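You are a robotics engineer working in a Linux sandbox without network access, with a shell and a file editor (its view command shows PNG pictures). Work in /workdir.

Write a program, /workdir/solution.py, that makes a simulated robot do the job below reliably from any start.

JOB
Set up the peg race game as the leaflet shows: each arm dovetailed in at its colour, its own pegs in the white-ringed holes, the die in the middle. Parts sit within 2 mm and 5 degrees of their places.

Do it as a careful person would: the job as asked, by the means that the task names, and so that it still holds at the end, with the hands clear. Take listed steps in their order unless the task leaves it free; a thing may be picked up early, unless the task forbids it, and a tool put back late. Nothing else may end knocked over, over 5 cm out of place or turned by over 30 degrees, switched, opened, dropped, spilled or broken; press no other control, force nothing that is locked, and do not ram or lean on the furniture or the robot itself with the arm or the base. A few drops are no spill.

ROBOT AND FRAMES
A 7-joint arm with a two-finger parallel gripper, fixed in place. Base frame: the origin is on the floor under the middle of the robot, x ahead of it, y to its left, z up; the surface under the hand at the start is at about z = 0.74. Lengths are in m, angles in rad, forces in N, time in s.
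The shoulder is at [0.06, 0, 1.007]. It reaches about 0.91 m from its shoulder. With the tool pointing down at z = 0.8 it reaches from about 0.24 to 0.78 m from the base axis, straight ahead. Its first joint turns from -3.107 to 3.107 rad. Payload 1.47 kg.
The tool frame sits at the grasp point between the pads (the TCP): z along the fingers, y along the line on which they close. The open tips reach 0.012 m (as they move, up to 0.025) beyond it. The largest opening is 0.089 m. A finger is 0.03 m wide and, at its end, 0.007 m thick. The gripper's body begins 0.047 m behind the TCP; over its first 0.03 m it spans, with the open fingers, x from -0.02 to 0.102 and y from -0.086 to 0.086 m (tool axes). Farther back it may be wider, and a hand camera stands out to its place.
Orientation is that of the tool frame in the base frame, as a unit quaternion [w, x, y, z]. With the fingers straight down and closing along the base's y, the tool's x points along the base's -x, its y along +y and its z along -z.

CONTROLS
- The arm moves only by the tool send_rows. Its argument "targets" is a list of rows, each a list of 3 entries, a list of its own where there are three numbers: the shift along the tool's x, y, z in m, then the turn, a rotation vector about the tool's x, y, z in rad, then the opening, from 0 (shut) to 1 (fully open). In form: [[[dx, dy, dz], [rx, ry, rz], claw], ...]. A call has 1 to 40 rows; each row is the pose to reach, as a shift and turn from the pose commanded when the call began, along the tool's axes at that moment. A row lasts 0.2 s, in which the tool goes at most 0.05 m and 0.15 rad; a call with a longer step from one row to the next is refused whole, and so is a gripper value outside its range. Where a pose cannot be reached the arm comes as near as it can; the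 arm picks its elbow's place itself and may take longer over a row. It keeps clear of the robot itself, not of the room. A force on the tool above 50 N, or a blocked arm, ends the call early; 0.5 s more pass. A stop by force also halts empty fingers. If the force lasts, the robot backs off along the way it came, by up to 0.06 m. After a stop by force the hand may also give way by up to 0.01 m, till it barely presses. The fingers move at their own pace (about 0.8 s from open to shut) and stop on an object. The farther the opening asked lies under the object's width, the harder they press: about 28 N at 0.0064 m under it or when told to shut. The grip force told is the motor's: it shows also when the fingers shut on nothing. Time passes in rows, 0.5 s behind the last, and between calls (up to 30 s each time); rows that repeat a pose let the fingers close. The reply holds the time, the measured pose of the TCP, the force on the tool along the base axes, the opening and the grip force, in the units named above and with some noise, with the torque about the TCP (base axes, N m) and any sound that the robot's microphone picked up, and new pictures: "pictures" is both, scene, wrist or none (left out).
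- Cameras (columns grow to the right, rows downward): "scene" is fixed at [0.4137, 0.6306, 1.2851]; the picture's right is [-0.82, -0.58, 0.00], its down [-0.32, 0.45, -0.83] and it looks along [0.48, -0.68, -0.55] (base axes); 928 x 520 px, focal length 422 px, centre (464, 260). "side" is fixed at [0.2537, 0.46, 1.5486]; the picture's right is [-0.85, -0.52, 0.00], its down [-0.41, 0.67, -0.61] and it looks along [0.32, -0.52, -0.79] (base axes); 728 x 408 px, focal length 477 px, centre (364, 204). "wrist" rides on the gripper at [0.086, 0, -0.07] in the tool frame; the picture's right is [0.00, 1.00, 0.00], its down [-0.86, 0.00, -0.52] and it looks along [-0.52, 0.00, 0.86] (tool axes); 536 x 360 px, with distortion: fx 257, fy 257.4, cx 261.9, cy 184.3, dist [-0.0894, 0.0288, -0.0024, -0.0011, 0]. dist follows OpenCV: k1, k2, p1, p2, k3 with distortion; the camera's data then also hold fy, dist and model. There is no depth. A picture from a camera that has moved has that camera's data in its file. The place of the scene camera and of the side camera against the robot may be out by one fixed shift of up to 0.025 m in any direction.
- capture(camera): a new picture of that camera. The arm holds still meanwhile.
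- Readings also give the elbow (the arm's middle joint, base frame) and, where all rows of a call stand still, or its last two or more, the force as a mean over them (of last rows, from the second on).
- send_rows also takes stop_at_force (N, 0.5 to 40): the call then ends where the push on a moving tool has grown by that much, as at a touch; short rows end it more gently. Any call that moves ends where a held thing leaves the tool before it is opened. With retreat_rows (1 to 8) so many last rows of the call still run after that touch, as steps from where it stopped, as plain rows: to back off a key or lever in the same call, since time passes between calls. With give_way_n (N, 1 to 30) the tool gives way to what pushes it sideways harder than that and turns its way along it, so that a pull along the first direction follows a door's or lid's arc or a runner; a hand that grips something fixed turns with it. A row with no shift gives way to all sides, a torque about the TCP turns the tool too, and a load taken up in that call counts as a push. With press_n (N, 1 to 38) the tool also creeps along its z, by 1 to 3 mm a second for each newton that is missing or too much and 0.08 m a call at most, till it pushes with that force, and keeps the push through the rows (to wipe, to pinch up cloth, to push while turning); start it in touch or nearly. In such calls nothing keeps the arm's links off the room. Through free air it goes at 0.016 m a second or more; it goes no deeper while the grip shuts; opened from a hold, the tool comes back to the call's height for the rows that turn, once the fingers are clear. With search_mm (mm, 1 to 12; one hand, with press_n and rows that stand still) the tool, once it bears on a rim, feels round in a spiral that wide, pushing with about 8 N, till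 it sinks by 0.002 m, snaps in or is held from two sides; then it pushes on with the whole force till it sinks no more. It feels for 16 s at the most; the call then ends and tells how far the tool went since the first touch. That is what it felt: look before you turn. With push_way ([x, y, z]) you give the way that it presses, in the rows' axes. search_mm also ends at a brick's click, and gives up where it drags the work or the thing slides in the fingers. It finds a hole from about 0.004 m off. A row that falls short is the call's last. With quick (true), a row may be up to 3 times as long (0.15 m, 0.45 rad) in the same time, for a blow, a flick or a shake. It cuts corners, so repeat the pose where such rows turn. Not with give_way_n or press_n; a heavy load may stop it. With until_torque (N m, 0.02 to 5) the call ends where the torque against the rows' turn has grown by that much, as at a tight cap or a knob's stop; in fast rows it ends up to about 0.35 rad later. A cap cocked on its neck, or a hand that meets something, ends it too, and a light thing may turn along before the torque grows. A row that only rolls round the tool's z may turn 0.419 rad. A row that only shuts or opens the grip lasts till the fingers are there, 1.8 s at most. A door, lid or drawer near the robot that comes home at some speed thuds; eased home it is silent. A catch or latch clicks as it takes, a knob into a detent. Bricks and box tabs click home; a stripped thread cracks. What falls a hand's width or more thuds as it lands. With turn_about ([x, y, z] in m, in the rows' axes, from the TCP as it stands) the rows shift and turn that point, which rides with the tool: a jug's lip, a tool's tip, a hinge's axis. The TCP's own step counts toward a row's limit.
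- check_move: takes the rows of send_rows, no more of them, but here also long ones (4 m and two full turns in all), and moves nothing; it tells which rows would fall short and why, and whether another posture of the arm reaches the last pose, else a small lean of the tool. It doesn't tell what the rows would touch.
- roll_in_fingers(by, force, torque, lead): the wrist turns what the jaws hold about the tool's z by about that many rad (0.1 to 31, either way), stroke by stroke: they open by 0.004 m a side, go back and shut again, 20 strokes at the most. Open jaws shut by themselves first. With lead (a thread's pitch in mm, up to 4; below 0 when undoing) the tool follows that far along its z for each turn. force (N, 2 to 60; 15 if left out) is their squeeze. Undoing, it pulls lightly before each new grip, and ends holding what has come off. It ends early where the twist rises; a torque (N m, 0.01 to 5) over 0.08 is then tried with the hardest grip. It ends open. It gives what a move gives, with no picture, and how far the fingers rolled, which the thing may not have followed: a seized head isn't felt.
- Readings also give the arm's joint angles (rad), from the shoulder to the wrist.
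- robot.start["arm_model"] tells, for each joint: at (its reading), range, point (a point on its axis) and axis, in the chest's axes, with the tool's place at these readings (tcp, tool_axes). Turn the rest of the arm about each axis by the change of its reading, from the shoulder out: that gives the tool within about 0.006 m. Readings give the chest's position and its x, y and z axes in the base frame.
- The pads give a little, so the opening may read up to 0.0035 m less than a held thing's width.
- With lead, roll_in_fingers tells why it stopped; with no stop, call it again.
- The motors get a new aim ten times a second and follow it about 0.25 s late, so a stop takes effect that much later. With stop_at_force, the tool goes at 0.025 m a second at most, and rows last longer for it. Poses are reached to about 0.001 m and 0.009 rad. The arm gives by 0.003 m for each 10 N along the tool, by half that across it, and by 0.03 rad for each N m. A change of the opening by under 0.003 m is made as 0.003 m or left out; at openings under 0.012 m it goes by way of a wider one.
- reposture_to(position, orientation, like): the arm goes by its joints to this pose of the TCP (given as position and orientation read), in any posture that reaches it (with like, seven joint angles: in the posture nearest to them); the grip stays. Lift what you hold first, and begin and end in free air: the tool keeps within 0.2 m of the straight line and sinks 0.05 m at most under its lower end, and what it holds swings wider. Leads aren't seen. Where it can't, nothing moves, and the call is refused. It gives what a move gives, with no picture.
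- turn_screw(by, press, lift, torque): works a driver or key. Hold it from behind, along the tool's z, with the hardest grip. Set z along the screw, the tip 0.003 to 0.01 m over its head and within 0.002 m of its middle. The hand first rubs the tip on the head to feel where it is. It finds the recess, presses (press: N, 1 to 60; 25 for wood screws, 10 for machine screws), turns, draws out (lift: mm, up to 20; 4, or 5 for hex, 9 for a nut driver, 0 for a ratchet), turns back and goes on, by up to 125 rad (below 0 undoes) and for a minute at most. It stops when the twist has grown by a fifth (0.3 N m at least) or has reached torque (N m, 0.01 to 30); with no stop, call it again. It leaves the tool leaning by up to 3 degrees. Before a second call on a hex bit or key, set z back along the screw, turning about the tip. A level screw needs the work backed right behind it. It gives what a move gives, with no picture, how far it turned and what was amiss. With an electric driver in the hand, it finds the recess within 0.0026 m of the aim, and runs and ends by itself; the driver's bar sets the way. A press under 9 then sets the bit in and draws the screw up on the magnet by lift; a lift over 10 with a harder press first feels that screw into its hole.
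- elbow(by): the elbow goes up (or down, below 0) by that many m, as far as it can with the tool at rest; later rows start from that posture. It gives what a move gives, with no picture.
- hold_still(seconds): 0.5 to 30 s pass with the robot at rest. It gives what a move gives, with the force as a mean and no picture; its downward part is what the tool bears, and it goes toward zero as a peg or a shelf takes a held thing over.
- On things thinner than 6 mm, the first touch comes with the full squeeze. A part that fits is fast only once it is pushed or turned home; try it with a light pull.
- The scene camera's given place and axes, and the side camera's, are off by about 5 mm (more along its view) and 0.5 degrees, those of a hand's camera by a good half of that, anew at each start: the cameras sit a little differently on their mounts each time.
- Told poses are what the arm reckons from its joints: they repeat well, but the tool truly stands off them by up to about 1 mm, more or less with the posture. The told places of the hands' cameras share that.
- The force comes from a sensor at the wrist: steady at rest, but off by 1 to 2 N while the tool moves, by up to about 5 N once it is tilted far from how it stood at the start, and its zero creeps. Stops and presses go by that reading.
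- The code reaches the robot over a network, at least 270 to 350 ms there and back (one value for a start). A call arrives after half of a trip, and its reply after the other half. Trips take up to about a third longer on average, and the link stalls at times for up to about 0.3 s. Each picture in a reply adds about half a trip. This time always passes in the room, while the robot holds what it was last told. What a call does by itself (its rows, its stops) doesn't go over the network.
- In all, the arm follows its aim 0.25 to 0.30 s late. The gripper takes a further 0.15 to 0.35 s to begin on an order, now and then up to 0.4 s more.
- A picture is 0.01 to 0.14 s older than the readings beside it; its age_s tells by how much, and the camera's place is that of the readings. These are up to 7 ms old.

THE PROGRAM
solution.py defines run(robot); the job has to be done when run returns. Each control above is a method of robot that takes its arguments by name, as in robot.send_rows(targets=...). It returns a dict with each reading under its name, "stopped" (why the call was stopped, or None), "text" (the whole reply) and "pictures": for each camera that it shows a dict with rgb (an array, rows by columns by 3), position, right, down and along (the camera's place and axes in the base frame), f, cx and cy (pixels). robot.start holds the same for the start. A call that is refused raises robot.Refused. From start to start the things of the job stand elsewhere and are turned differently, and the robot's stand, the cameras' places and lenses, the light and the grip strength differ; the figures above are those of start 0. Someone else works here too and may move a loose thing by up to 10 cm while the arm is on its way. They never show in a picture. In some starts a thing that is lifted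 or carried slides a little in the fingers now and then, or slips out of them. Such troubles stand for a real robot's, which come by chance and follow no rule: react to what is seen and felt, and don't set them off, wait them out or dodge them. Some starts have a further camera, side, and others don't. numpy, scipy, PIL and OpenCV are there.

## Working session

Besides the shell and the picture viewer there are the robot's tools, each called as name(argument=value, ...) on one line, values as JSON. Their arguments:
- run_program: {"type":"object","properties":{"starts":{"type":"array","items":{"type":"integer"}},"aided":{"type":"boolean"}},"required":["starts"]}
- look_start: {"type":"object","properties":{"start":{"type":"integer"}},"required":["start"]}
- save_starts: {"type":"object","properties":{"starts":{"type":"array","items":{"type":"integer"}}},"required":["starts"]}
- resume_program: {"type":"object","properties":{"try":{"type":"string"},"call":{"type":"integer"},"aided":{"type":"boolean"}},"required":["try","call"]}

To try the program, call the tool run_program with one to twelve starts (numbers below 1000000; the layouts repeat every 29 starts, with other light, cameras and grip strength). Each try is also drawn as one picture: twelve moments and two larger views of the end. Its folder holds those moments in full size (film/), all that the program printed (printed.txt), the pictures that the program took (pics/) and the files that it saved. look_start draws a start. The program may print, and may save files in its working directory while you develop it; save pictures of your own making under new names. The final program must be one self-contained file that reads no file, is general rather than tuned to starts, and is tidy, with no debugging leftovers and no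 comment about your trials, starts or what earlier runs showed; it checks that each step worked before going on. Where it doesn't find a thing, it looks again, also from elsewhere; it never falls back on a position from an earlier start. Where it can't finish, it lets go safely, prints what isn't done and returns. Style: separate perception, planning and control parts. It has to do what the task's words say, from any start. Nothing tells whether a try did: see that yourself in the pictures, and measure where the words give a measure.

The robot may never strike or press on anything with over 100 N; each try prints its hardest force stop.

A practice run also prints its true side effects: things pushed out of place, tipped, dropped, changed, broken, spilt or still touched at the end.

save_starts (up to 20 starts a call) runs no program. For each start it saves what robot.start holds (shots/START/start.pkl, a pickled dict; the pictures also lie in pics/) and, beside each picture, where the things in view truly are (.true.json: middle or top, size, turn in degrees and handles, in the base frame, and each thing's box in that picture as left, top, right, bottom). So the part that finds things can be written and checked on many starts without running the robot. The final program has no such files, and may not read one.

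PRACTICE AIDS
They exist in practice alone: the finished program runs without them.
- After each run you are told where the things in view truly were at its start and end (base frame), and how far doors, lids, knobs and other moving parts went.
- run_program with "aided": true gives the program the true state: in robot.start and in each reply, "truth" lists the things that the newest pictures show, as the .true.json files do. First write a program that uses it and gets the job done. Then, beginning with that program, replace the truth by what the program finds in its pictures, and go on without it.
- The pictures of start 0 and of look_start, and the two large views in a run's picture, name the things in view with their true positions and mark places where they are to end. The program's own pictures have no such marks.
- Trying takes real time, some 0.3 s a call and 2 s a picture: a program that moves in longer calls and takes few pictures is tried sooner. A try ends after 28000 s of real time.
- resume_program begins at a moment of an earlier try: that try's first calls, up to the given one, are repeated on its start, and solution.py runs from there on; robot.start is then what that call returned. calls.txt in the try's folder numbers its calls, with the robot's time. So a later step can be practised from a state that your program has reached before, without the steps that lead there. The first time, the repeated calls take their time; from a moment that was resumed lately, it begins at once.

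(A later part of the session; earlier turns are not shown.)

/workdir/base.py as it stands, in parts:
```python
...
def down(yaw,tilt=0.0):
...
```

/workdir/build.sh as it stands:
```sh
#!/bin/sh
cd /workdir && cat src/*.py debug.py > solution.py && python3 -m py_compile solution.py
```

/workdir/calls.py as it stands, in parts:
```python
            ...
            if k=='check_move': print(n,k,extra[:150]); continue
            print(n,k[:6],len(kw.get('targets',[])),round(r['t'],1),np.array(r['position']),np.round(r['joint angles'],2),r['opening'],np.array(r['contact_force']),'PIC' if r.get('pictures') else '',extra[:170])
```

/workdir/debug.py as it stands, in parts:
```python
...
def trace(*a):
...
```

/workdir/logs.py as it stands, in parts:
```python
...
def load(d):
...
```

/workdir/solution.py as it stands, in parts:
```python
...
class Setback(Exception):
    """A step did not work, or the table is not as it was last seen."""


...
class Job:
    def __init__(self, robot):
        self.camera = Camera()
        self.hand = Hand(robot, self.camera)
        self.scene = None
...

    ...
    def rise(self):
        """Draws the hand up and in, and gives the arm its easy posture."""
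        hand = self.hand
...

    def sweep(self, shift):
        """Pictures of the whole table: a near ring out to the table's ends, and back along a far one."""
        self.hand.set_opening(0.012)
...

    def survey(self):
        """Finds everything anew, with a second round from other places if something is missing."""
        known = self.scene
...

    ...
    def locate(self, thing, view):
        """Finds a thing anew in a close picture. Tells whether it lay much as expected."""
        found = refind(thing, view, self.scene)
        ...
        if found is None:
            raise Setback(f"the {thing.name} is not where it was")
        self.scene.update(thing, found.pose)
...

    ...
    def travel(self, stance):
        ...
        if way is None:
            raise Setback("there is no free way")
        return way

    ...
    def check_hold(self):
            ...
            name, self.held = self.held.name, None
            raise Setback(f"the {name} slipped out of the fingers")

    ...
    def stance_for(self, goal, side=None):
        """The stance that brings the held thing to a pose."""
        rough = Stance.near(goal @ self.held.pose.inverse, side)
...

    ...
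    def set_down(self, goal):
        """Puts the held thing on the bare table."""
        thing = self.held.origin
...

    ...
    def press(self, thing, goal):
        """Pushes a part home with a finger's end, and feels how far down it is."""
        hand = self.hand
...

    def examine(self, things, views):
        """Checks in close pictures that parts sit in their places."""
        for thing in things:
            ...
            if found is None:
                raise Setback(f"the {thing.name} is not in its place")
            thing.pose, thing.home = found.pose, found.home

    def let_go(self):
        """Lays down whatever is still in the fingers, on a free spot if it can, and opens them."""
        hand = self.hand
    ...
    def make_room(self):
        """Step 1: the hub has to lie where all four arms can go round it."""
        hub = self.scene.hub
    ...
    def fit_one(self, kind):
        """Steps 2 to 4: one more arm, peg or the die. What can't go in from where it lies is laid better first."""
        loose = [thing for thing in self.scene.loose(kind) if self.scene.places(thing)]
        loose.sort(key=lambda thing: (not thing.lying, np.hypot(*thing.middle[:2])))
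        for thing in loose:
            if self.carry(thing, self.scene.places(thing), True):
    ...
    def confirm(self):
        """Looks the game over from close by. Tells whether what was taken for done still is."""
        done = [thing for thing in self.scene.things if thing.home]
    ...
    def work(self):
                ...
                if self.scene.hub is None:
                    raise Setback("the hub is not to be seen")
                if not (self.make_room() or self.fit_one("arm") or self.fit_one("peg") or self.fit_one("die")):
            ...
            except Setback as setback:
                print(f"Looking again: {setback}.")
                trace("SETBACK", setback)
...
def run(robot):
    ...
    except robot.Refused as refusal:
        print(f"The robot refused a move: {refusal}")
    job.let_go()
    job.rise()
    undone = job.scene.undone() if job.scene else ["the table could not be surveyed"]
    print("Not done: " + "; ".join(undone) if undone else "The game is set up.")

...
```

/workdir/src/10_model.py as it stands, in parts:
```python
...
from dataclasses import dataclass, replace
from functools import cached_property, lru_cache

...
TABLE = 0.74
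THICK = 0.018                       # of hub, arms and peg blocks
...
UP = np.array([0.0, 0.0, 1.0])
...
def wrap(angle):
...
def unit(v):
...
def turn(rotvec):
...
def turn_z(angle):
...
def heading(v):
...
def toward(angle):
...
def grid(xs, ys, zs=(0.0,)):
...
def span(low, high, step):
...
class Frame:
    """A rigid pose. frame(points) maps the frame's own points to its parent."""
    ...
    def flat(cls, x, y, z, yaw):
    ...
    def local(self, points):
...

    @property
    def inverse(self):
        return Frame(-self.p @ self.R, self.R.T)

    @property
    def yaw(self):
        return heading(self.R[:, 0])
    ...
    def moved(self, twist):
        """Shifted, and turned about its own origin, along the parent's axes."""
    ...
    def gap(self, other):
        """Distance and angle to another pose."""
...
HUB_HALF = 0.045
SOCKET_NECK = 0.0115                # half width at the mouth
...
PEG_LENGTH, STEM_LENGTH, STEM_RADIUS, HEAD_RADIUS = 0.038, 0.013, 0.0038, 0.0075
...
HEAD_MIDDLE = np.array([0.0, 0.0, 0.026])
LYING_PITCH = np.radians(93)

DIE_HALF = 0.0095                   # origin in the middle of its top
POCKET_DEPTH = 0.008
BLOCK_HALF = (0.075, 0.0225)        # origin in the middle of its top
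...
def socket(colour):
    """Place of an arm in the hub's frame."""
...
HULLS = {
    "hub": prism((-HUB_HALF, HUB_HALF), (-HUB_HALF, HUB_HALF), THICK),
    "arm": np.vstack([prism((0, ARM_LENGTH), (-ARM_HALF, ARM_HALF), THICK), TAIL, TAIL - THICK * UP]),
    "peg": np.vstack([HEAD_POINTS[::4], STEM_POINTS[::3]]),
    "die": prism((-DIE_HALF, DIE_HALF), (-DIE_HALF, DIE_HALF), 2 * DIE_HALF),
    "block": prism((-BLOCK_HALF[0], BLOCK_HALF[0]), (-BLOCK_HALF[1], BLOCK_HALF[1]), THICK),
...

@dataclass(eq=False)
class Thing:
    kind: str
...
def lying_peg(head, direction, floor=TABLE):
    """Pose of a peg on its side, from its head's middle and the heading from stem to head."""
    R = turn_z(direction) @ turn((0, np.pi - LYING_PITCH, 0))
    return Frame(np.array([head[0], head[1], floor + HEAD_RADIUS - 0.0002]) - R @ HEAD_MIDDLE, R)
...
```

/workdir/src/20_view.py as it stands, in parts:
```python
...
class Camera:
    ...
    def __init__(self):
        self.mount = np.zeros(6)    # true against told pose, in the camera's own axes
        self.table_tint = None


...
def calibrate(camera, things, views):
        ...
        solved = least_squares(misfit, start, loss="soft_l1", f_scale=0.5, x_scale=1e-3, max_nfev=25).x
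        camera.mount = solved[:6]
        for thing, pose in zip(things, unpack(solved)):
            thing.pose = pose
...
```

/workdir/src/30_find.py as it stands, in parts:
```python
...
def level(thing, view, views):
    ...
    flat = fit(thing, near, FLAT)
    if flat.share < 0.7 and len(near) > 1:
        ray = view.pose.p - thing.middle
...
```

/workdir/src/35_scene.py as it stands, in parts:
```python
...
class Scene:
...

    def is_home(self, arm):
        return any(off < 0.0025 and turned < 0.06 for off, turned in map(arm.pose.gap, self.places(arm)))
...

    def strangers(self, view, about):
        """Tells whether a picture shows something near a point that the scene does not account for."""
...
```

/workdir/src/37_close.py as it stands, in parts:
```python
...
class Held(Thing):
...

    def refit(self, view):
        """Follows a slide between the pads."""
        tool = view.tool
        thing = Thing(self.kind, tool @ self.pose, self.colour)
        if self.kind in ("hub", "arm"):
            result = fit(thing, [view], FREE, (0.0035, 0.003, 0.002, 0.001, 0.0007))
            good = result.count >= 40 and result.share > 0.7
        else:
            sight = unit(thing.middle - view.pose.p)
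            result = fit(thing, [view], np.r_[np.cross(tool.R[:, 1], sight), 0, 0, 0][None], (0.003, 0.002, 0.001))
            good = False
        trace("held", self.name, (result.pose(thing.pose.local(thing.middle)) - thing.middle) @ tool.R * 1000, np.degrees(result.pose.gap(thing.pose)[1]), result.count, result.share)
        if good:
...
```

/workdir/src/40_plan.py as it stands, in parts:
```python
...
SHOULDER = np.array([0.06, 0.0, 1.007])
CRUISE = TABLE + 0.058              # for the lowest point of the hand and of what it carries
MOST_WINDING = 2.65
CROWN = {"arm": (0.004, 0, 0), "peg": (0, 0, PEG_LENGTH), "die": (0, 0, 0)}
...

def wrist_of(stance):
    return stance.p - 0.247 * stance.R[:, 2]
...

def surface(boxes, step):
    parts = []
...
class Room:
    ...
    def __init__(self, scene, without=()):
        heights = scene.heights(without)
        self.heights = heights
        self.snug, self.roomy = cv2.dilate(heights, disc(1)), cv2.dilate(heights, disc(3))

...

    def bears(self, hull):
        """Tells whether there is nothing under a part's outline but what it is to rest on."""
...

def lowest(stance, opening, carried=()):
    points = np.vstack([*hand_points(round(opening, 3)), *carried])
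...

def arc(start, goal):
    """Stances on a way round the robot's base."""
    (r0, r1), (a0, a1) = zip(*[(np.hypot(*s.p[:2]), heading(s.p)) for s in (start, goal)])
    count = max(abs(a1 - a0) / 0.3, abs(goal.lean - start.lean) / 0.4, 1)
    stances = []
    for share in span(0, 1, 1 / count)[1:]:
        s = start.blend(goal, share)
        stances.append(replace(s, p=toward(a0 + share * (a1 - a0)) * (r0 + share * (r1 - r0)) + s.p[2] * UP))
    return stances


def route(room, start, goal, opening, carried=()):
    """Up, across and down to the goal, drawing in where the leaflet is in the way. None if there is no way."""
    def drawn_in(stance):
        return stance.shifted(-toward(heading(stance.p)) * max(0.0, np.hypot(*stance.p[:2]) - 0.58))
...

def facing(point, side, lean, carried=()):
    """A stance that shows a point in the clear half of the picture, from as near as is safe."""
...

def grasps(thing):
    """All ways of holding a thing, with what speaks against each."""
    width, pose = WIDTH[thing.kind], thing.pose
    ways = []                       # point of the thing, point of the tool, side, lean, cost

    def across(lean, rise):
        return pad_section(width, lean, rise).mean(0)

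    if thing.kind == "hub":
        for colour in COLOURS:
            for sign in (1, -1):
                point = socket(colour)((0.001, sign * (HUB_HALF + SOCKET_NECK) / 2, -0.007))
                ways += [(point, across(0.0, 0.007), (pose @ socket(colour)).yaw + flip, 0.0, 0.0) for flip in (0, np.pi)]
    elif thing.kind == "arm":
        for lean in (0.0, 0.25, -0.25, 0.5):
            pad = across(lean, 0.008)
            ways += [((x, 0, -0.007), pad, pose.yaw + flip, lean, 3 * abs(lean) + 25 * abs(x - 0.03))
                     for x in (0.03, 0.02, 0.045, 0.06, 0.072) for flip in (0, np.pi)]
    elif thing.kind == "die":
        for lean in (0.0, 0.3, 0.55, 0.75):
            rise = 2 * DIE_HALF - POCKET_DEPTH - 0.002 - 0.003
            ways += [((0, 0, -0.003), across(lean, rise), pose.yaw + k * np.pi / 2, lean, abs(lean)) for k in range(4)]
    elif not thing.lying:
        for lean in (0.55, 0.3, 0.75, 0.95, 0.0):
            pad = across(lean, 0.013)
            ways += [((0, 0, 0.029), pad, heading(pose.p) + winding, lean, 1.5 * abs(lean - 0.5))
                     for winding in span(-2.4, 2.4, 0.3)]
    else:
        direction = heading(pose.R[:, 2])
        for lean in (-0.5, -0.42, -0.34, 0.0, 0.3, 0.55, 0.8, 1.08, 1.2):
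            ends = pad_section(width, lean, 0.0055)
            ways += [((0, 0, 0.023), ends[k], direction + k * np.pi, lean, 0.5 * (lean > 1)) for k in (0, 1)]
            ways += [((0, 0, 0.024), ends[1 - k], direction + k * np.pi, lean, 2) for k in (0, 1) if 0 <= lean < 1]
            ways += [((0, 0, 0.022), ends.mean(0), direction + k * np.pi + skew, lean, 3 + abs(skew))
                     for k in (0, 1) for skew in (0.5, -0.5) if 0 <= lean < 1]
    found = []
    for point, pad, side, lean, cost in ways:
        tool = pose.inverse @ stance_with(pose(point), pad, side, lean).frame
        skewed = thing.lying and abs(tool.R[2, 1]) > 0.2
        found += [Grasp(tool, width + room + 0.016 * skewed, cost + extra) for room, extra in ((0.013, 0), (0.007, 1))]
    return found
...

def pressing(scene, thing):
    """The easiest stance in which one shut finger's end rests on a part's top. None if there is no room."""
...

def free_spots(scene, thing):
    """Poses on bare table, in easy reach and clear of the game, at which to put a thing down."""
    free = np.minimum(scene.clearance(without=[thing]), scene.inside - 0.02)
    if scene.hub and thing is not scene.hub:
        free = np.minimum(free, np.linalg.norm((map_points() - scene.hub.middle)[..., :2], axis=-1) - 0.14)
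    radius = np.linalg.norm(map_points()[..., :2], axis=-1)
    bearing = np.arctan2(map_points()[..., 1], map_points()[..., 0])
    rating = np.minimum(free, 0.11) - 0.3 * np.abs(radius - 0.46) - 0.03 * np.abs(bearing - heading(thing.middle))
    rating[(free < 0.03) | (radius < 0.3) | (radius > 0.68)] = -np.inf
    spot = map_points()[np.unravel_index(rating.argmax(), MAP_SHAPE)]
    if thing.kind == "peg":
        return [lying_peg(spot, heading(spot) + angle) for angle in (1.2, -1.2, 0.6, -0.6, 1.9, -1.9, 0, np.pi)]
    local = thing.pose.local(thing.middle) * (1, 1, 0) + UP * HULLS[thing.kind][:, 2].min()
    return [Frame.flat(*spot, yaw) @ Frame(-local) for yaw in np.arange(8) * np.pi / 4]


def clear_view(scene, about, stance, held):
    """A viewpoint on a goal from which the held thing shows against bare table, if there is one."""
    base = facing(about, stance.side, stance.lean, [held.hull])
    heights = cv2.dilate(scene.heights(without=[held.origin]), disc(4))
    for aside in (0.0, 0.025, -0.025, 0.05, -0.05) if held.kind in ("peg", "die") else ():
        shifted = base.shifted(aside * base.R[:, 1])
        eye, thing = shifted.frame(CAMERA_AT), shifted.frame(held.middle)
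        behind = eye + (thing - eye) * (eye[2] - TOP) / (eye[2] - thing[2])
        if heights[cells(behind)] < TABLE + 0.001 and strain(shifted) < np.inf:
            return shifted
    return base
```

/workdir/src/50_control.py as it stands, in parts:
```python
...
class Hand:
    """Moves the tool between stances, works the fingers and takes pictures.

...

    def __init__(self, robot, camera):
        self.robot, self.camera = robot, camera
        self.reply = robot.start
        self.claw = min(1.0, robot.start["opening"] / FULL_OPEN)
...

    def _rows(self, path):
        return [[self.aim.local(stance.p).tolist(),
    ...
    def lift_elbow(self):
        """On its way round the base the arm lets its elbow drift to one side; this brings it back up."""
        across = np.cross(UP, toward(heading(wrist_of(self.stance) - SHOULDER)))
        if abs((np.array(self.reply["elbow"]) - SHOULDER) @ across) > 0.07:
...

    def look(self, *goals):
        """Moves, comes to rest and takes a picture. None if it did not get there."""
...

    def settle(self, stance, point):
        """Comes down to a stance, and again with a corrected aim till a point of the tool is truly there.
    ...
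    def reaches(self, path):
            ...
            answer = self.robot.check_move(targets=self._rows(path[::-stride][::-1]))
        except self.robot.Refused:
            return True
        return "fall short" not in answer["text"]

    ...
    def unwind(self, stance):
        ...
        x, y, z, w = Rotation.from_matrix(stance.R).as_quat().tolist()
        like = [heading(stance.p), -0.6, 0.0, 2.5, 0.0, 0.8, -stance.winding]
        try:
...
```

View /workdir/v/a.png

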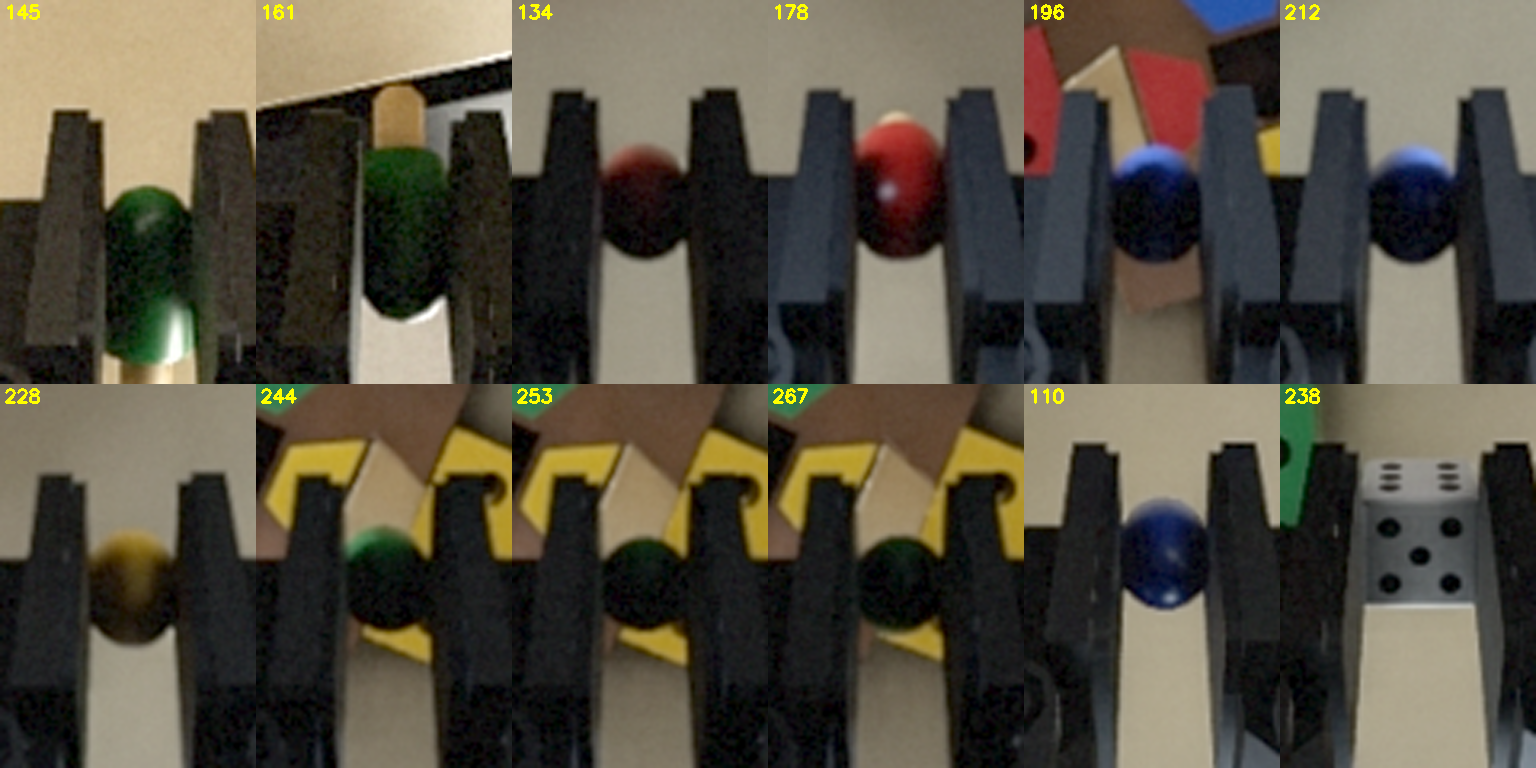

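```bash
cd /workdir && cat > ed.py <<'E'
def sub(f,a,b):
    f='/workdir/src/'+[x for x in __import__('os').listdir('/workdir/src') if x.startswith(f)][0]
    s=open(f).read(); assert s.count(a)==1,(f,s.count(a),a); open(f,'w').write(s.replace(a,b))
def cut(f,a,b,new=''):
    f='/workdir/src/'+[x for x in __import__('os').listdir('/workdir/src') if x.startswith(f)][0]
    s=open(f).read(); assert s.count(a)==1,(f,s.count(a),a); i=s.index(a); j=s.index(b,i+1) if b else len(s)
    open(f,'w').write(s[:i]+new+s[j:])
E
python3 - <<'E'
from ed import *
sub('10','LYING_PITCH = np.radians(93)','LYING_PITCH = np.radians(93)         # the head tapers, so a lying peg holds its stem up a little')
sub('10','turn((0, np.pi - LYING_PITCH, 0))','turn((0, LYING_PITCH, 0))')
sub('10','POCKET_DEPTH = 0.008','POCKET_DEPTH = 0.0087')
sub('20','''        self.table_tint = None
''','''        self.calibrated = False
        self.table_tint = None
''')
sub('20','''        camera.mount = solved[:6]
''','''        camera.mount, camera.calibrated = solved[:6], True
''')
sub('30','if flat.share < 0.7 and len(near) > 1:','if flat.share < 0.7 and len(near) > 1 and view.camera.calibrated:')
cut('37','    def refit(self, view):',None,'''    def refit(self, view):
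        """Follows an arm's slide between the pads, and leaves the held thing out of the picture."""
        if self.kind == "arm":
            poses = (view.tool @ self.pose.moved(np.r_[0, 0, slide, 0, 0, 0]) for slide in (0.0, 0.005, 0.009))
            result = max((fit(Thing("arm", pose, self.colour), [view], FREE, (0.0035, 0.003, 0.002, 0.001, 0.0007))
                          for pose in poses), key=lambda result: result.count)
            trace("held", self.name, (view.tool.inverse @ result.pose).p * 1000 - self.pose.p * 1000, np.degrees(result.pose.gap(view.tool @ self.pose)[1]), result.count, result.share)
            if result.count >= 40 and result.share > 0.7:
                self.pose = view.tool.inverse @ result.pose
        slack = 0.001 if self.kind == "arm" else 0.008
        view.hide(view.tool(np.vstack([self.hull + shift for shift in grid((-slack, slack), (0,), (0, slack))])))
''')
cut('40','MOST_WINDING = 2.65','CROWN','')
cut('40','def wrist_of','def surface','''def flange_of(stance):
    return stance.p - FLANGE_BEHIND * stance.R[:, 2]


def posture(stance):
    """With the elbow up: the span from shoulder to wrist, the sine of the wrist's downward bend, and its roll."""
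    along, flange = stance.R[:, 2], flange_of(stance)
    offset, bend = toward(heading(flange - SHOULDER)), 1.0
    for _ in range(3):
        line = flange - WRIST_OFFSET * offset - SHOULDER
        reach, out = np.linalg.norm(line), toward(heading(line))
        sag = np.arccos(np.clip((reach ** 2 + FOREARM ** 2 - UPPER_ARM ** 2) / (2 * reach * FOREARM), -1, 1))
        pitch = np.arcsin(line[2] / reach) - sag - FOREARM_KINK
        forearm = out * np.cos(pitch) + UP * np.sin(pitch)
        offset = unit(forearm - along * (forearm @ along))
        if bend > 0:
            bend = along @ (out * np.sin(pitch) - UP * np.cos(pitch))
    roll = np.arctan2(offset @ stance.R[:, 1], offset @ stance.R[:, 0])
    return reach, bend, stance.winding + wrap(roll - stance.winding)


def strain(stance):
    """How awkward a stance is for the arm: 0 when at ease, infinite when out of reach.

    A wrist that is stretched straight tends to flip over and then runs into its stops.
    """
    reach, bend, roll = posture(stance)
    if not 0.15 < reach < 0.646 or abs(roll) > 2.65 or bend < 0.1:
        return np.inf
    return (25 * max(0.0, reach - 0.57) + 15 * max(0.0, 0.25 - reach) + 5 * max(0.0, 0.35 - bend)
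            + 0.1 * abs(roll) + 1.5 * max(0.0, abs(roll) - 2.0))


def eased(make, lean):
    """The stance made for this lean, or for as much of it as leaves the wrist well bent."""
    stances = [make(share * lean) for share in span(1, 0, 0.1)]
    return next((stance for stance in stances if posture(stance)[1] > 0.2), stances[-1])


''')
sub('40','''CRUISE = ''','''UPPER_ARM, FOREARM, FOREARM_KINK = 0.2977, 0.351, 0.2225
WRIST_OFFSET, FLANGE_BEHIND = 0.076, 0.247
CRUISE = ''')
cut('40','    def bears(self','def lowest','''    def burden(self, stance, opening):
        """The strain of a stance, and more where it is a close fit."""
        cost = strain(stance)
        if cost < np.inf and not self.fits(stance, opening, roomy=True):
            cost += 1.2 if self.fits(stance, opening) else np.inf
        return cost


''')
sub('40','''        self.heights = heights
''','')
cut('40','def arc(start','def route','''def arc(start, goal):
    """Stances on a way round the robot's base."""
    (r0, r1), (a0, a1) = zip(*[(np.hypot(*s.p[:2]), heading(s.p)) for s in (start, goal)])
    count = max(abs(a1 - a0) / 0.3, abs(r1 - r0) / 0.12, abs(goal.lean - start.lean) / 0.3,
                abs(goal.winding - start.winding) / 0.6, 1)
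    stances = []
    for share in span(0, 1, 1 / count)[1:-1]:
        s = start.blend(goal, share)
        p = toward(a0 + share * (a1 - a0)) * (r0 + share * (r1 - r0)) + s.p[2] * UP
        stances.append(eased(partial(Stance, p, s.side), s.lean))
    return stances + [goal]


''')
sub('10','import cached_property, lru_cache','import cached_property, lru_cache, partial')
cut('40','def facing(','@dataclass(eq=False)\nclass Grasp','''def facing(point, side, lean, carried=(), nearest=0.14):
    """A stance that shows a point in the clear half of the picture, from as near as is safe."""
    def make(lean):
        for distance in span(nearest, 0.3, 0.01):
            stance = stance_with(point, CAMERA_AT + distance * np.array([-0.2, 0.0, 0.98]), side, lean)
            if lowest(stance, 0.03, carried) >= CRUISE - 0.008:
                break
        return stance

    return eased(make, float(np.clip(lean, -0.1, 0.9)))


@lru_cache
def pad_point(width, lean, rise):
    """In the tool frame, the middle of the level line across a pad at a height over its lowest corner."""
    pad = grid(span(-FINGER_HALF, FINGER_HALF, 0.0005), (0,), finger_tip(width) - span(0, 0.035, 0.0005))
    height = pad @ Stance(UP, 0.0, lean).R[2]
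    return pad[np.abs(height - height.min() - rise) < 0.00026].mean(0)


''')
cut('40','def grasps(thing)','def pressing','''def grasps(thing):
    """All ways of holding a thing, with what speaks against each."""
    width, pose = WIDTH[thing.kind], thing.pose
    # Rows: point of the thing, its height over the fingers' lowest corner, side, lean, cost.
    if thing.kind == "hub":
        ways = [(socket(colour)((0.001, sign * (HUB_HALF + SOCKET_NECK) / 2, -0.007)), 0.007,
                 (pose @ socket(colour)).yaw + flip, 0.0, 0.0)
                for colour in COLOURS for sign in (1, -1) for flip in (0, np.pi)]
    elif thing.kind == "arm":
        ways = [((x, 0, -0.007), 0.008, pose.yaw + flip, lean, 3 * abs(lean) + 25 * abs(x - 0.034))
                for lean in (0.0, 0.25, -0.25, 0.5) for x in (0.034, 0.02, 0.047, 0.06, 0.072) for flip in (0, np.pi)]
    elif thing.kind == "die":
        ways = [((0, 0, -0.003), 0.0055, pose.yaw + k * np.pi / 2, lean, 2 * lean)
                for lean in (0.0, 0.3, 0.55, 0.75) for k in range(4)]
    elif not thing.lying:
        ways = [((0, 0, 0.029), 0.013, heading(pose.p) + winding, lean, 2 * lean)
                for lean in (0.0, 0.15, 0.3, 0.55, 0.75, 0.95) for winding in span(-2.4, 2.4, 0.3)]
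    else:
        ways = [((0, 0, along), 0.0055, heading(pose.R[:, 2]) + flip + skew, lean,
                 0.5 * abs(lean) + 4 * abs(skew) + 300 * abs(along - 0.023))
                for lean in (-0.5, -0.42, -0.34, 0.0, 0.3, 0.55, 0.8, 0.95, 1.12, 1.22) for flip in (0, np.pi)
                for along in (0.023, 0.019, 0.027) for skew in (0.0, 0.5, -0.5) if not skew or 0 <= lean < 1]
    found = []
    for point, rise, side, lean, cost in ways:
        tool = pose.inverse @ stance_with(pose(point), pad_point(width, lean, rise), side, lean).frame
        skewed = thing.lying and abs(tool.R[2, 1]) > 0.2
        found += [Grasp(tool, width + room + 0.012 * skewed, cost + extra) for room, extra in ((0.013, 0), (0.007, 1))]
    return found


@dataclass(eq=False)
class Move:
    """One thing taken from where it is to a goal."""
    thing: Thing
    grasp: Grasp
    goal: Frame


def spins(pose):
    """A peg may stand at any turn about its own axis."""
    return [pose @ Frame(R=turn_z(angle)) for angle in np.arange(16) * np.pi / 8]


def placings(scene, room, kind, tool, goals):
    """Costs of the goals to which a thing can be brought, given the tool's pose in its frame; the best first."""
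    rated = []
    for goal in goals:
        stance = Stance.near(goal @ tool)
        if -0.6 < stance.lean < 1.3 and abs((goal @ tool).R[2, 1]) < 0.1:
            overhang = max(0.0, 0.06 - scene.inside[cells(goal.p - 0.07 * toward(stance.side))])
            rated.append((room.burden(stance, WIDTH[kind] + RELEASE) + 25 * overhang, goal))
    return sorted((pair for pair in rated if pair[0] < np.inf), key=lambda pair: pair[0])


def moves(scene, thing, goals):
    """The moves that are within reach and free of knocks, the best first."""
    room = Room(scene, without=[thing])
    takes = [(grasp.cost + room.burden(grasp.stance(thing.pose), grasp.opening), grasp) for grasp in grasps(thing)]
    options = []
    for cost, grasp in sorted((take for take in takes if take[0] < np.inf), key=lambda take: take[0]):
        options += [(cost + more, Move(thing, grasp, goal))
                    for more, goal in placings(scene, room, thing.kind, grasp.tool, goals)[:2]]
        if len(options) >= 40:
            break
    return [move for _, move in sorted(options, key=lambda option: option[0])]


''')
sub('40','CROWN = ','RELEASE = 0.007                     # how much the fingers open to let go\nCROWN = ')
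cut('40','def free_spots',None,'''def free_spots(scene, thing):
    """Points of the bare table, in easy reach and clear of the game, at which to put a thing down."""
    free = np.minimum(scene.clearance(without=[thing]), scene.inside - 0.04)
    if scene.hub and thing is not scene.hub:
        free = np.minimum(free, np.linalg.norm((map_points() - scene.hub.middle)[..., :2], axis=-1) - 0.14)
    radius = np.linalg.norm(map_points()[..., :2], axis=-1)
    rating = (np.minimum(free, 0.11) - 0.3 * np.abs(radius - 0.5)
              - 0.06 * np.linalg.norm(map_points() - thing.middle, axis=-1))
    rating[(free < (0.065 if thing.kind in ("hub", "arm") else 0.03)) | (radius < 0.3) | (radius > 0.68)] = -np.inf
    spots = []
    while len(spots) < 3 and rating.max() > -np.inf:
        spots.append(map_points()[np.unravel_index(rating.argmax(), MAP_SHAPE)])
        rating[np.linalg.norm(map_points() - spots[-1], axis=-1) < 0.07] = -np.inf
    return spots


def table_poses(scene, thing, lying=False):
    """Poses for a thing on free spots."""
    spots = free_spots(scene, thing)
    if lying:
        return [lying_peg(spot, heading(spot) + angle) for spot in spots for angle in (1.2, -1.2, 0.6, -0.6, 1.8, -1.8)]
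    if thing.kind == "peg":
        return [pose for spot in spots for pose in spins(Frame(spot))]
    foot = thing.pose.local(thing.middle) * (1, 1, 0) + UP * HULLS[thing.kind][:, 2].min()
    return [Frame.flat(*spot, yaw) @ Frame(-foot) for spot in spots for yaw in np.arange(8) * np.pi / 4]
''')
sub('50','wrist_of','flange_of')
sub('50','''        except self.robot.Refused:
            return self.move(stance)
''','''        except self.robot.Refused:
            return self.move(*arc(self.stance, stance))
''')
sub('50','like = [heading(stance.p), -0.6, 0.0, 2.5, 0.0, 0.8, -stance.winding]','like = [heading(stance.p), -0.4, 0.0, 2.5, 0.0, 0.8, -stance.winding]')
sub('50','''    def _rows(self''','''    @property
    def tangled(self):
        """The wrist has flipped over."""
        return abs(self.joints[4]) > 1.7 or self.joints[5] < 0

    def _rows(self''')
E
cat > src/60_task.py <<'E'


# =============================================================================
# The task
# =============================================================================

SURVEY_STEP = 0.42
DEPTH = {"arm": THICK, "peg": STEM_LENGTH, "die": POCKET_DEPTH}
LEAD = {"hub": (0, 0, -THICK), "arm": (-0.008, 0, -THICK), "peg": (0, 0, 0), "die": (0, 0, -2 * DIE_HALF)}


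class Setback(Exception):
    """A step did not work, or the table is not as it was last seen."""


def overview(bearing, far=False):
    return Stance(toward(bearing) * (0.6 if far else 0.42) + UP, bearing, 0.68 if far else 0.18)


class Job:
    def __init__(self, robot):
        self.camera = Camera()
        self.hand = Hand(robot, self.camera)
        self.scene = None
        self.held = None            # the thing in the fingers, with its pose in the tool frame
        self.fresh = False          # nothing has been touched since the last survey
        self.felt = set()           # places in which a part was felt to be all the way down
        self.tries = Counter()

    # ----- Moving ------------------------------------------------------------

    @property
    def carried(self):
        return [self.held.hull] if self.held else []

    @property
    def room(self):
        return Room(self.scene, without=[self.held.origin] if self.held else [])

    def way_to(self, stance):
        return route(self.room, self.hand.stance, stance, max(self.hand.opening, 0.03), self.carried)

    def travel(self, stance):
        """A free way to a stance, after straightening the arm out if it could not follow it."""
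        way = self.way_to(stance)
        if not (way and self.hand.reaches(way)):
            trace("untangle", bool(way), self.hand.joints)
            self.rise()
            way = self.way_to(stance)
        if way is None:
            raise Setback("there is no free way")
        return way

    def go(self, *path, **options):
        arrived = self.hand.move(*path, **{"speed": 0.14 if self.held else 0.2, **options})
        self.check_hold()
        if not arrived:
            raise Setback("the arm was held up")

    def feel(self, stance, speed, force):
        """Goes toward a stance till something is touched. Tells whether it was."""
        self.hand.move(stance, speed=speed, touch=force)
        self.check_hold()
        return bool(self.hand.reply["stopped"])

    def check_hold(self):
        if self.held and self.hand.opening < WIDTH[self.held.kind] - 0.006:
            name, self.held = self.held.name, None
            raise Setback(f"the {name} slipped out of the fingers")

    def rise(self):
        """Draws the hand up and in, and gives the arm its easy posture."""
        hand = self.hand
        easy = overview(float(np.clip(heading(hand.stance.p), -1.6, 1.6)))
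        if self.scene:
            above = hand.stance.at_height(max(hand.stance.p[2], 0.9))
            above = above.shifted(-toward(heading(above.p)) * max(0.0, np.hypot(*above.p[:2]) - 0.58))
            hand.move(cruising(hand.stance, hand.opening, self.carried), above)
        hand.unwind(easy.shifted(0.08 * toward(easy.side) - 0.1 * UP) if self.held else easy)
        self.check_hold()

    # ----- Looking -----------------------------------------------------------

    def look(self, *path):
        self.go(*path, look=True)
        view = View(self.hand.reply, self.camera)
        view.screen_by(self.scene and self.scene.leaflet)
        return view

    def look_at(self, point, stance):
        """A close picture of a point, with the hand turned much as it will be in a stance there."""
        return self.look(*self.travel(facing(point, stance.side, min(stance.lean, 0.6), self.carried)))

    def look_around(self, point, nearest=0.2, windings=(-1.2, 0.0, 1.2)):
        """Pictures of a point from as many of the given sides as can be reached."""
        views = []
        for winding in windings:
            stances = [facing(point, heading(point) + winding * share, lean, nearest=nearest)
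                       for share, lean in ((1.0, 0.25), (0.6, 0.6), (0.3, 0.9))]
            ways = (self.way_to(stance) for stance in stances if strain(stance) < np.inf)
            way = next((way for way in ways if way and self.hand.reaches(way)), None)
            if way:
                views.append(self.look(*way))
        return views

    def sweep(self, shift):
        """Pictures of the whole table: a near ring out to the table's ends, and back along a far one."""
        hand, views, bearings = self.hand, [], []

        def visit(stance):
            if hand.move(*arc(hand.stance, stance), look=True) or (hand.unwind(stance) and hand.move(stance, look=True)):
                views.append(View(hand.reply, self.camera))
                if self.camera.table_tint is None:
                    self.camera.table_tint = views[0].tint

        hand.set_opening(0.012)
        self.rise()
        start = heading(hand.stance.p) + shift
        for sign in (-1, 1):
            bearing = start + (sign > 0) * SURVEY_STEP
            while abs(bearing) < 1.9:
                visit(overview(bearing))
                bearings.append(bearing)
                if len(views) > 1 and np.mean(views[-1].labels[:views[-1].height // 2] == BARE) < 0.4:
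                    break
                bearing += sign * SURVEY_STEP
        for bearing in sorted(bearings, reverse=True)[1:]:
            visit(overview(bearing + SURVEY_STEP / 2, far=True))
        return views

    def survey(self):
        """Finds everything anew, with a second round from other places if something is missing."""
        views = self.sweep(0.0)
        self.scene = Scene(views, self.scene and self.scene.leaflet)
        parts = [thing for thing in self.scene.flats if thing.kind != "block"]
        if parts and not self.camera.calibrated:
            middle = min(parts, key=lambda thing: abs(np.hypot(*thing.middle[:2]) - 0.52)).middle
            views += self.look_around(middle, 0.14, (1.9, 0.0, -1.9))
            calibrate(self.camera, parts, views)
            trace("mount", self.camera.mount * 1000, len(views))
            self.scene = Scene(views)
        if self.scene.missing():
            trace("missing", self.scene.missing())
            self.scene = Scene(views + self.sweep(SURVEY_STEP / 2), self.scene.leaflet)
        self.fresh = True
        trace("scene", self.scene)

    def locate(self, thing, view):
        """Finds a thing anew in a close picture. Tells whether it lay much as expected."""
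        found = refind(thing, view, self.scene)
        trace("locate", thing.name, found and (found.middle - thing.middle) * 1000, found and found.score)
        as_expected = found is not None
        if found is None and thing.kind == "peg":
            found = nearest_peg(thing, self.look_around(thing.middle), self.scene)
            trace("inspect", found and (found.lying, found.middle, found.score))
        if found is None:
            raise Setback(f"the {thing.name} is not where it was")
        self.scene.update(thing, found.pose)
        self.check_round(thing.middle, view)
        return as_expected

    def check_round(self, point, view):
        if not self.fresh and self.tries["strangers"] < 4 and self.scene.strangers(view, point):
            self.tries["strangers"] += 1
            raise Setback("something lies where nothing was")

    # ----- Handling ----------------------------------------------------------

    def choose(self, thing, goals, failures):
        """The best move that the arm can follow all the way; after failures, one further down the list."""
        options = moves(self.scene, thing, goals)
        skip = 3 * failures % max(len(options), 1)
        room = Room(self.scene, without=[thing])
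        for move in (options[skip:] + options[:skip])[:14]:
            take, put = move.grasp.stance(thing.pose), move.grasp.stance(move.goal)
            opening, carried = move.grasp.opening, [move.grasp.tool.local(HULLS[thing.kind])]
            stops = [self.hand.stance, facing(thing.middle, take.side, min(take.lean, 0.6)), take, put]
            legs = [route(room, a, b, opening, carried if a is take else ()) for a, b in zip(stops, stops[1:])]
            if all(legs) and self.hand.reaches(sum(legs, [])):
                trace("move", thing.name, "take", round(take.winding, 1), round(take.lean, 2), "put", round(put.winding, 1), round(put.lean, 2), move.grasp.opening, options.index(move), len(options))
                return move
        trace("no move", thing.name, len(options))
        return None

    def pick(self, thing, grasp):
        """Takes a thing up. Tells whether it did; if it lies otherwise than planned, it is left there."""
        hand = self.hand
        hand.set_opening(grasp.opening)
        if not self.locate(thing, self.look_at(thing.middle, grasp.stance(thing.pose))):
            return False
        stance = grasp.stance(thing.pose, hand.stance.side)
        way = self.travel(stance)
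        seen = refind(thing, self.look(*way[:-1], stance.raised(min(0.035, way[-2].p[2] - stance.p[2]))), self.scene)
        trace("hover", seen and (seen.middle - thing.middle) * 1000, seen and seen.score)
        if seen is None or np.linalg.norm(seen.middle - thing.middle) > 0.004:
            self.fresh = False
            return False
        self.fresh = False
        self.go(stance, touch=5)
        width = hand.grip(0.0)
        trace("grip", thing.name, width, (hand.measured.p - stance.p) * 1000)
        if abs(width - WIDTH[thing.kind]) > 0.004:
            raise Setback(f"the fingers did not get a good hold of the {thing.name}")
        self.held = Held.of(thing, hand.measured)
        self.go(stance.raised(0.02), speed=0.05)
        return True

    def stance_for(self, goal, side=None):
        """The stance that brings the held thing to a pose."""
        rough = Stance.near(goal @ self.held.pose.inverse, side)
        lead = LEAD[self.held.kind]
        return rough.shifted(goal(lead) - rough.frame(self.held.pose(lead)))

    def sight(self, point, goal):
        """Looks at a point past the held thing, and at how the fingers have that thing."""
        view = self.look_at(point, self.stance_for(goal))
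        self.held.refit(view)
        return view

    def release(self, pose):
        thing, self.held = self.held.origin, None
        thing.pose = pose
        self.hand.grip(WIDTH[thing.kind] + RELEASE)
        self.go(self.hand.stance.raised(0.03), speed=0.08)
        return thing

    def set_down(self, goal, check=True):
        """Puts the held thing on the bare table."""
        if check:
            self.check_round(goal.p, self.sight(goal.p, goal))
        stance = self.stance_for(goal)
        self.go(*self.travel(stance)[:-1], stance.raised(0.016))
        self.feel(stance.raised(-0.004), 0.008, 2.5)
        trace("down", self.held.name, (self.hand.measured.p - stance.p) * 1000, self.hand.reply["contact_force"], self.hand.reply["stopped"] is not None)
        thing = self.release(goal)
        if check:
            self.locate(thing, self.look_at(thing.middle, stance))

    def put_aside(self, check=True):
        """Puts the held thing on a free spot, from where it can be taken afresh."""
        thing = self.held.origin
        spots = placings(self.scene, self.room, thing.kind, self.held.pose.inverse,
                         table_poses(self.scene, thing, thing.lying))
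        if not spots:
            raise Setback(f"there is no free spot for the {thing.name}")
        self.set_down(spots[0][1], check)

    def lower_into(self, goal):
        """One try at lowering the held thing into its place. Tells how far short of the bottom it ended."""
        hand, kind = self.hand, self.held.kind
        lead, depth = self.held.pose(LEAD[kind]), DEPTH[kind]
        seat = self.stance_for(goal, hand.stance.side)
        entry = seat.raised(depth + 0.002)
        self.go(*self.travel(entry)[:-1], entry.raised(0.012))
        if not self.feel(entry, 0.012, 2.5):
            hand.settle(entry, lead)
            trace("entry", (hand.measured(lead) - goal(LEAD[kind])) * 1000)
            self.feel(hand.stance.at_height(seat.p[2] + depth - 0.005), 0.01, 3.5)
            trace("lead-in", (hand.measured(lead) - goal(LEAD[kind])) * 1000, hand.reply["stopped"] is not None)
            if hand.measured.p[2] < seat.p[2] + depth - 0.0018:
                self.feel(hand.stance.at_height(seat.p[2] - 0.003), 0.02, 9 if kind == "arm" else 5)
        trace("seat", (hand.measured(lead) - goal(LEAD[kind])) * 1000, hand.reply["contact_force"], hand.reply["stopped"] is not None)
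        return (hand.measured(lead) - goal(LEAD[kind]))[2]

    def insert(self, goal):
        """Puts the held thing into the game. If it meets a rim it has slid, and is put down to be taken afresh."""
        kind = self.held.kind
        receiver = self.scene.receiver(self.held)
        place = receiver.pose.inverse @ goal
        for _ in range(3 if kind == "arm" else 2):
            self.locate(receiver, self.sight(receiver.middle, receiver.pose @ place))
            goal = receiver.pose @ place
            short = self.lower_into(goal)
            if short < DEPTH[kind] - 0.004:
                thing = self.release(goal)
                self.examine([thing], [self.look_at(thing.middle, self.hand.stance)])
                if abs(short) < 0.0013 and thing.home:
                    self.felt.add(self.scene.place_of(thing))
                else:
                    self.press(thing, goal)
                return
            self.go(self.hand.stance.raised(0.015), speed=0.04)
            if kind != "arm" and short > DEPTH[kind] + 0.002:
                break
        self.put_aside()

    def press(self, thing, goal):
        """Pushes a part home with a finger's end, and feels how far down it is."""
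        hand = self.hand
        thing.pose = goal
        stance = pressing(self.scene, thing)
        if stance:
            hand.set_opening(0.0)
            self.go(*self.travel(stance.raised(DEPTH[thing.kind] + 0.003)))
            self.feel(stance.raised(-0.004), 0.015, 8)
            short = hand.measured.p[2] - stance.p[2]
            trace("press", thing.name, short * 1000, hand.reply["contact_force"], hand.reply["stopped"] is not None)
            self.go(stance.raised(0.03), speed=0.08)
            thing.home = short < 0.002
            if not thing.home:
                thing.pose = goal.moved(np.r_[short * UP, 0, 0, 0])
        if thing.home:
            self.felt.add(self.scene.place_of(thing))

    def examine(self, things, views):
        """Checks in close pictures that parts sit in their places."""
        for thing in things:
            found = seated(thing, views, self.scene)
            trace("examine", thing.name, found and found.home, found and (found.pose.p - thing.pose.p) * 1000, found and found.score)
            if found is None:
                raise Setback(f"the {thing.name} is not in its place")
            thing.pose, thing.home = found.pose, found.home

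    def let_go(self):
        """Lays down whatever is still in the fingers, on a free spot if it can, and opens them."""
        hand = self.hand
        with suppress(Setback):
            if self.held:
                self.put_aside(check=False)
        if self.held:
            hand.move(hand.stance.raised(TABLE - lowest(hand.stance, hand.opening, self.carried)), touch=3)
        if hand.claw == 0:
            hand.grip(hand.opening + 0.012)
        self.held = None

    # ----- The leaflet's steps -----------------------------------------------

    def carry(self, thing, goals, purpose):
        """Takes a thing to one of the goals. Tells whether there was a way to try."""
        if self.tries[thing.name, purpose] >= 8:
            return False
        if self.hand.tangled:
            trace("tangled", self.hand.joints)
            self.rise()
        move = self.choose(thing, goals, self.tries[thing.name, purpose])
        if move is None:
            return False
        self.tries[thing.name, purpose] += 1
        if self.pick(thing, move.grasp):
            (self.insert if purpose == "fit" else self.set_down)(move.goal)
        if thing.home:
            self.tries[thing.name, purpose] = 0
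        return True

    def make_room(self):
        """Step 1: the hub has to lie where all four arms can go round it."""
        hub = self.scene.hub
        if not self.scene.loose("arm") or site_ratings(self.scene, hub.pose.p[None], np.array([hub.pose.yaw]))[0] > 0:
            return False
        site = best_site(self.scene)
        return bool(site) and self.carry(hub, [site @ Frame(R=turn_z(k * np.pi / 2)) for k in range(4)], "shift")

    def fit_one(self, kind):
        """Steps 2 to 4: one more arm, peg or the die.

        A lying peg is stood up first. What can't be dealt with from where it is goes to a free spot.
        """
        scene = self.scene
        loose = [thing for thing in scene.loose(kind) if scene.places(thing)]
        loose.sort(key=lambda thing: (thing.lying, np.hypot(*thing.middle[:2])))
        for thing in loose:
            goals = sum(map(spins, scene.places(thing)), []) if kind == "peg" else scene.places(thing)
            if self.carry(thing, table_poses(scene, thing), "stand") if thing.lying else self.carry(thing, goals, "fit"):
                return True
        return any(self.carry(thing, table_poses(scene, thing, thing.lying), "shift") for thing in loose)

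    def confirm(self):
        """Looks the game over from close by. Tells whether what was taken for done still is."""
        done = [thing for thing in self.scene.things if thing.home]
        for thing in done:
            if self.scene.place_of(thing) not in self.felt:
                self.press(thing, min(self.scene.places(thing), key=lambda place: sum(place.gap(thing.pose))))
        if not all(thing.home for thing in done):
            return False
        self.hand.set_opening(0.012)
        views = self.look_around(self.scene.hub.middle, 0.24)
        if views:
            self.locate(self.scene.hub, views[0])
            self.examine(done, views)
        return all(thing.home for thing in done)

    def work(self):
        stale, setbacks = True, 0
        while setbacks < 5:
            try:
                if stale:
                    self.survey()
                    stale = False
                if self.scene.hub is None:
                    raise Setback("the hub is not to be seen")
                if not (self.make_room() or self.fit_one("arm") or self.fit_one("peg") or self.fit_one("die")):
                    if self.confirm():
                        if not self.scene.undone() or self.tries["rounds"] >= 2:
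                            return
                        self.tries["rounds"] += 1
                        stale = True
            except Setback as setback:
                print(f"Looking again: {setback}.")
                trace("SETBACK", setback)
                self.let_go()
                stale, setbacks = True, setbacks + 1


def run(robot):
    job = Job(robot)
    try:
        job.work()
    except robot.Refused as refusal:
        print(f"The robot refused a move: {refusal}")
    job.let_go()
    job.rise()
    undone = job.scene.undone() if job.scene else ["the table could not be surveyed"]
    print("Not done: " + "; ".join(undone) if undone else "The game is set up.")
E
python3 - <<'E'
from ed import *
sub('35','''    def is_home(self, arm):''','''    def place_of(self, thing):
        """A name for the place in the game that a part is in."""
        return thing.name, thing.kind == "peg" and bool(self.receiver(thing).pose.local(thing.pose.p)[1] > 0)

    def is_home(self, arm):''')
cut('50','    def look(self','    def settle','')
sub('50','''    def __init__(self, robot, camera):
        self.robot, self.camera = robot, camera
''','''    def __init__(self, robot):
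        self.robot = robot
''')
sub('50','works the fingers and takes pictures.','and works the fingers.')
sub('50','between stances, and','between stances and')
sub('60','Hand(robot, self.camera)','Hand(robot)')
E
cat > t_post.py <<'E'
from dev import *
from logs import *
for d in ('013_start31','013_start37'):
  for n,k,kw,r in load(d)[5::14]:
    if k=='check_move': continue
    w,x,y,z=r['orientation']; T=Frame(r['position'],Rotation.from_quat([x,y,z,w]).as_matrix()); q=np.array(r['joint angles'])
    s=Stance.near(T); print(n,'w %.2f l %.2f'%(s.winding,s.lean),np.round(posture(s),2),'true bend %.2f roll %.2f q3 %.2f'%(np.sin(q[5])*np.cos(q[4]),-q[6],q[2]))
print(posture(overview(0)),posture(overview(0,True)))
E
./build.sh; python3 t_post.py
```

```text
5 w 0.00 l 0.22 [0.29 0.86 0.1 ] true bend 0.86 roll 0.03 q3 -0.09
19 w 2.13 l 0.35 [0.48 0.85 2.48] true bend 0.80 roll 1.93 q3 -2.00
33 w -0.64 l -0.00 [ 0.34  0.54 -0.6 ] true bend 0.53 roll -0.28 q3 2.06
47 w 0.96 l -0.00 [0.28 0.49 1.01] true bend 0.48 roll 1.06 q3 0.83
61 w 0.93 l 0.00 [0.29 0.58 0.97] true bend 0.58 roll 1.01 q3 0.31
75 w -0.84 l 0.00 [ 0.29  0.58 -0.83] true bend 0.58 roll -0.80 q3 0.23
89 w 0.08 l -0.00 [0.6  0.88 0.05] true bend 0.83 roll -0.13 q3 0.41
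103 w -0.10 l 0.45 [ 0.36  0.06 -0.58] true bend 0.05 roll -0.26 q3 -0.14
117 w 0.94 l 0.55 [0.38 0.3  1.95] true bend 0.32 roll 1.51 q3 1.01
131 w -1.59 l 0.55 [ 0.3   0.54 -2.49] true bend 0.55 roll -2.47 q3 -0.25
145 w 2.11 l 0.55 [0.33 0.79 2.67] true bend 0.79 roll 2.63 q3 0.78
159 w -1.12 l 0.55 [ 0.32  0.41 -2.07] true bend 0.44 roll -0.98 q3 -1.52
173 w -0.60 l 0.55 [ 0.53  0.27 -1.34] true bend 0.28 roll -1.27 q3 -0.08
187 w 0.00 l 0.55 [0.55 0.2  0.13] true bend 0.22 roll -0.37 q3 0.33
201 w -0.91 l 0.95 [ 0.64  0.35 -1.73] true bend 0.37 roll -1.71 q3 -0.03
215 w 0.00 l 0.75 [ 0.6   0.15 -0.08] true bend 0.17 roll -0.52 q3 0.32
243 w 0.83 l 0.30 [0.29 0.25 1.57] true bend 0.25 roll 1.52 q3 0.34
5 w 0.00 l 0.22 [0.3  0.85 0.17] true bend 0.84 roll -0.01 q3 -0.24
19 w 0.00 l 0.72 [0.34 0.13 0.27] true bend 0.13 roll -0.02 q3 -0.53
33 w -0.36 l -0.00 [ 0.4   0.66 -0.37] true bend 0.66 roll -0.39 q3 0.09
47 w -0.63 l 0.00 [ 0.35  0.81 -0.7 ] true bend 0.81 roll -0.65 q3 0.22
61 w 0.00 l 0.22 [ 0.3   0.84 -0.18] true bend 0.82 roll 0.12 q3 0.41
75 w -0.62 l 0.00 [ 0.32  0.61 -0.7 ] true bend 0.61 roll -0.68 q3 0.34
89 w -1.23 l -0.00 [ 0.35  0.62 -1.16] true bend 0.62 roll -1.16 q3 -0.23
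103 w -1.60 l 0.00 [ 0.4   0.66 -1.69] true bend 0.66 roll -1.81 q3 0.48
117 w -1.65 l -0.00 [ 0.42  0.67 -1.65] true bend 0.67 roll -1.67 q3 0.06
131 w 1.21 l 0.53 [0.51 0.55 1.83] true bend 0.54 roll 1.84 q3 -0.04
145 w -1.49 l 0.55 [ 0.35  0.63 -2.34] true bend 0.63 roll -2.33 q3 -0.22
159 w 0.37 l 0.00 [0.2 0.7 0.4] true bend 0.67 roll 0.73 q3 0.56
173 w -0.00 l 0.22 [0.3  0.85 0.15] true bend 0.84 roll -0.13 q3 -0.37
187 w -0.00 l 0.72 [ 0.33  0.13 -0.17] true bend 0.13 roll -0.13 q3 0.05
201 w 0.00 l 0.22 [0.32 0.82 0.21] true bend 0.80 roll -0.12 q3 -0.52
215 w -0.00 l 0.72 [ 0.33  0.12 -0.03] true bend 0.13 roll -0.36 q3 -0.55
229 w 0.00 l 0.22 [0.32 0.82 0.21] true bend 0.81 roll -0.05 q3 -0.41
243 w 0.00 l 0.72 [ 0.33  0.12 -0.08] true bend 0.13 roll -0.30 q3 -0.37
(np.float64(0.3279448273247334), np.float64(0.8458392619750005), np.float64(0.0)) (np.float64(0.3533471288603774), np.float64(0.19332977686676506), np.float64(0.0))
```

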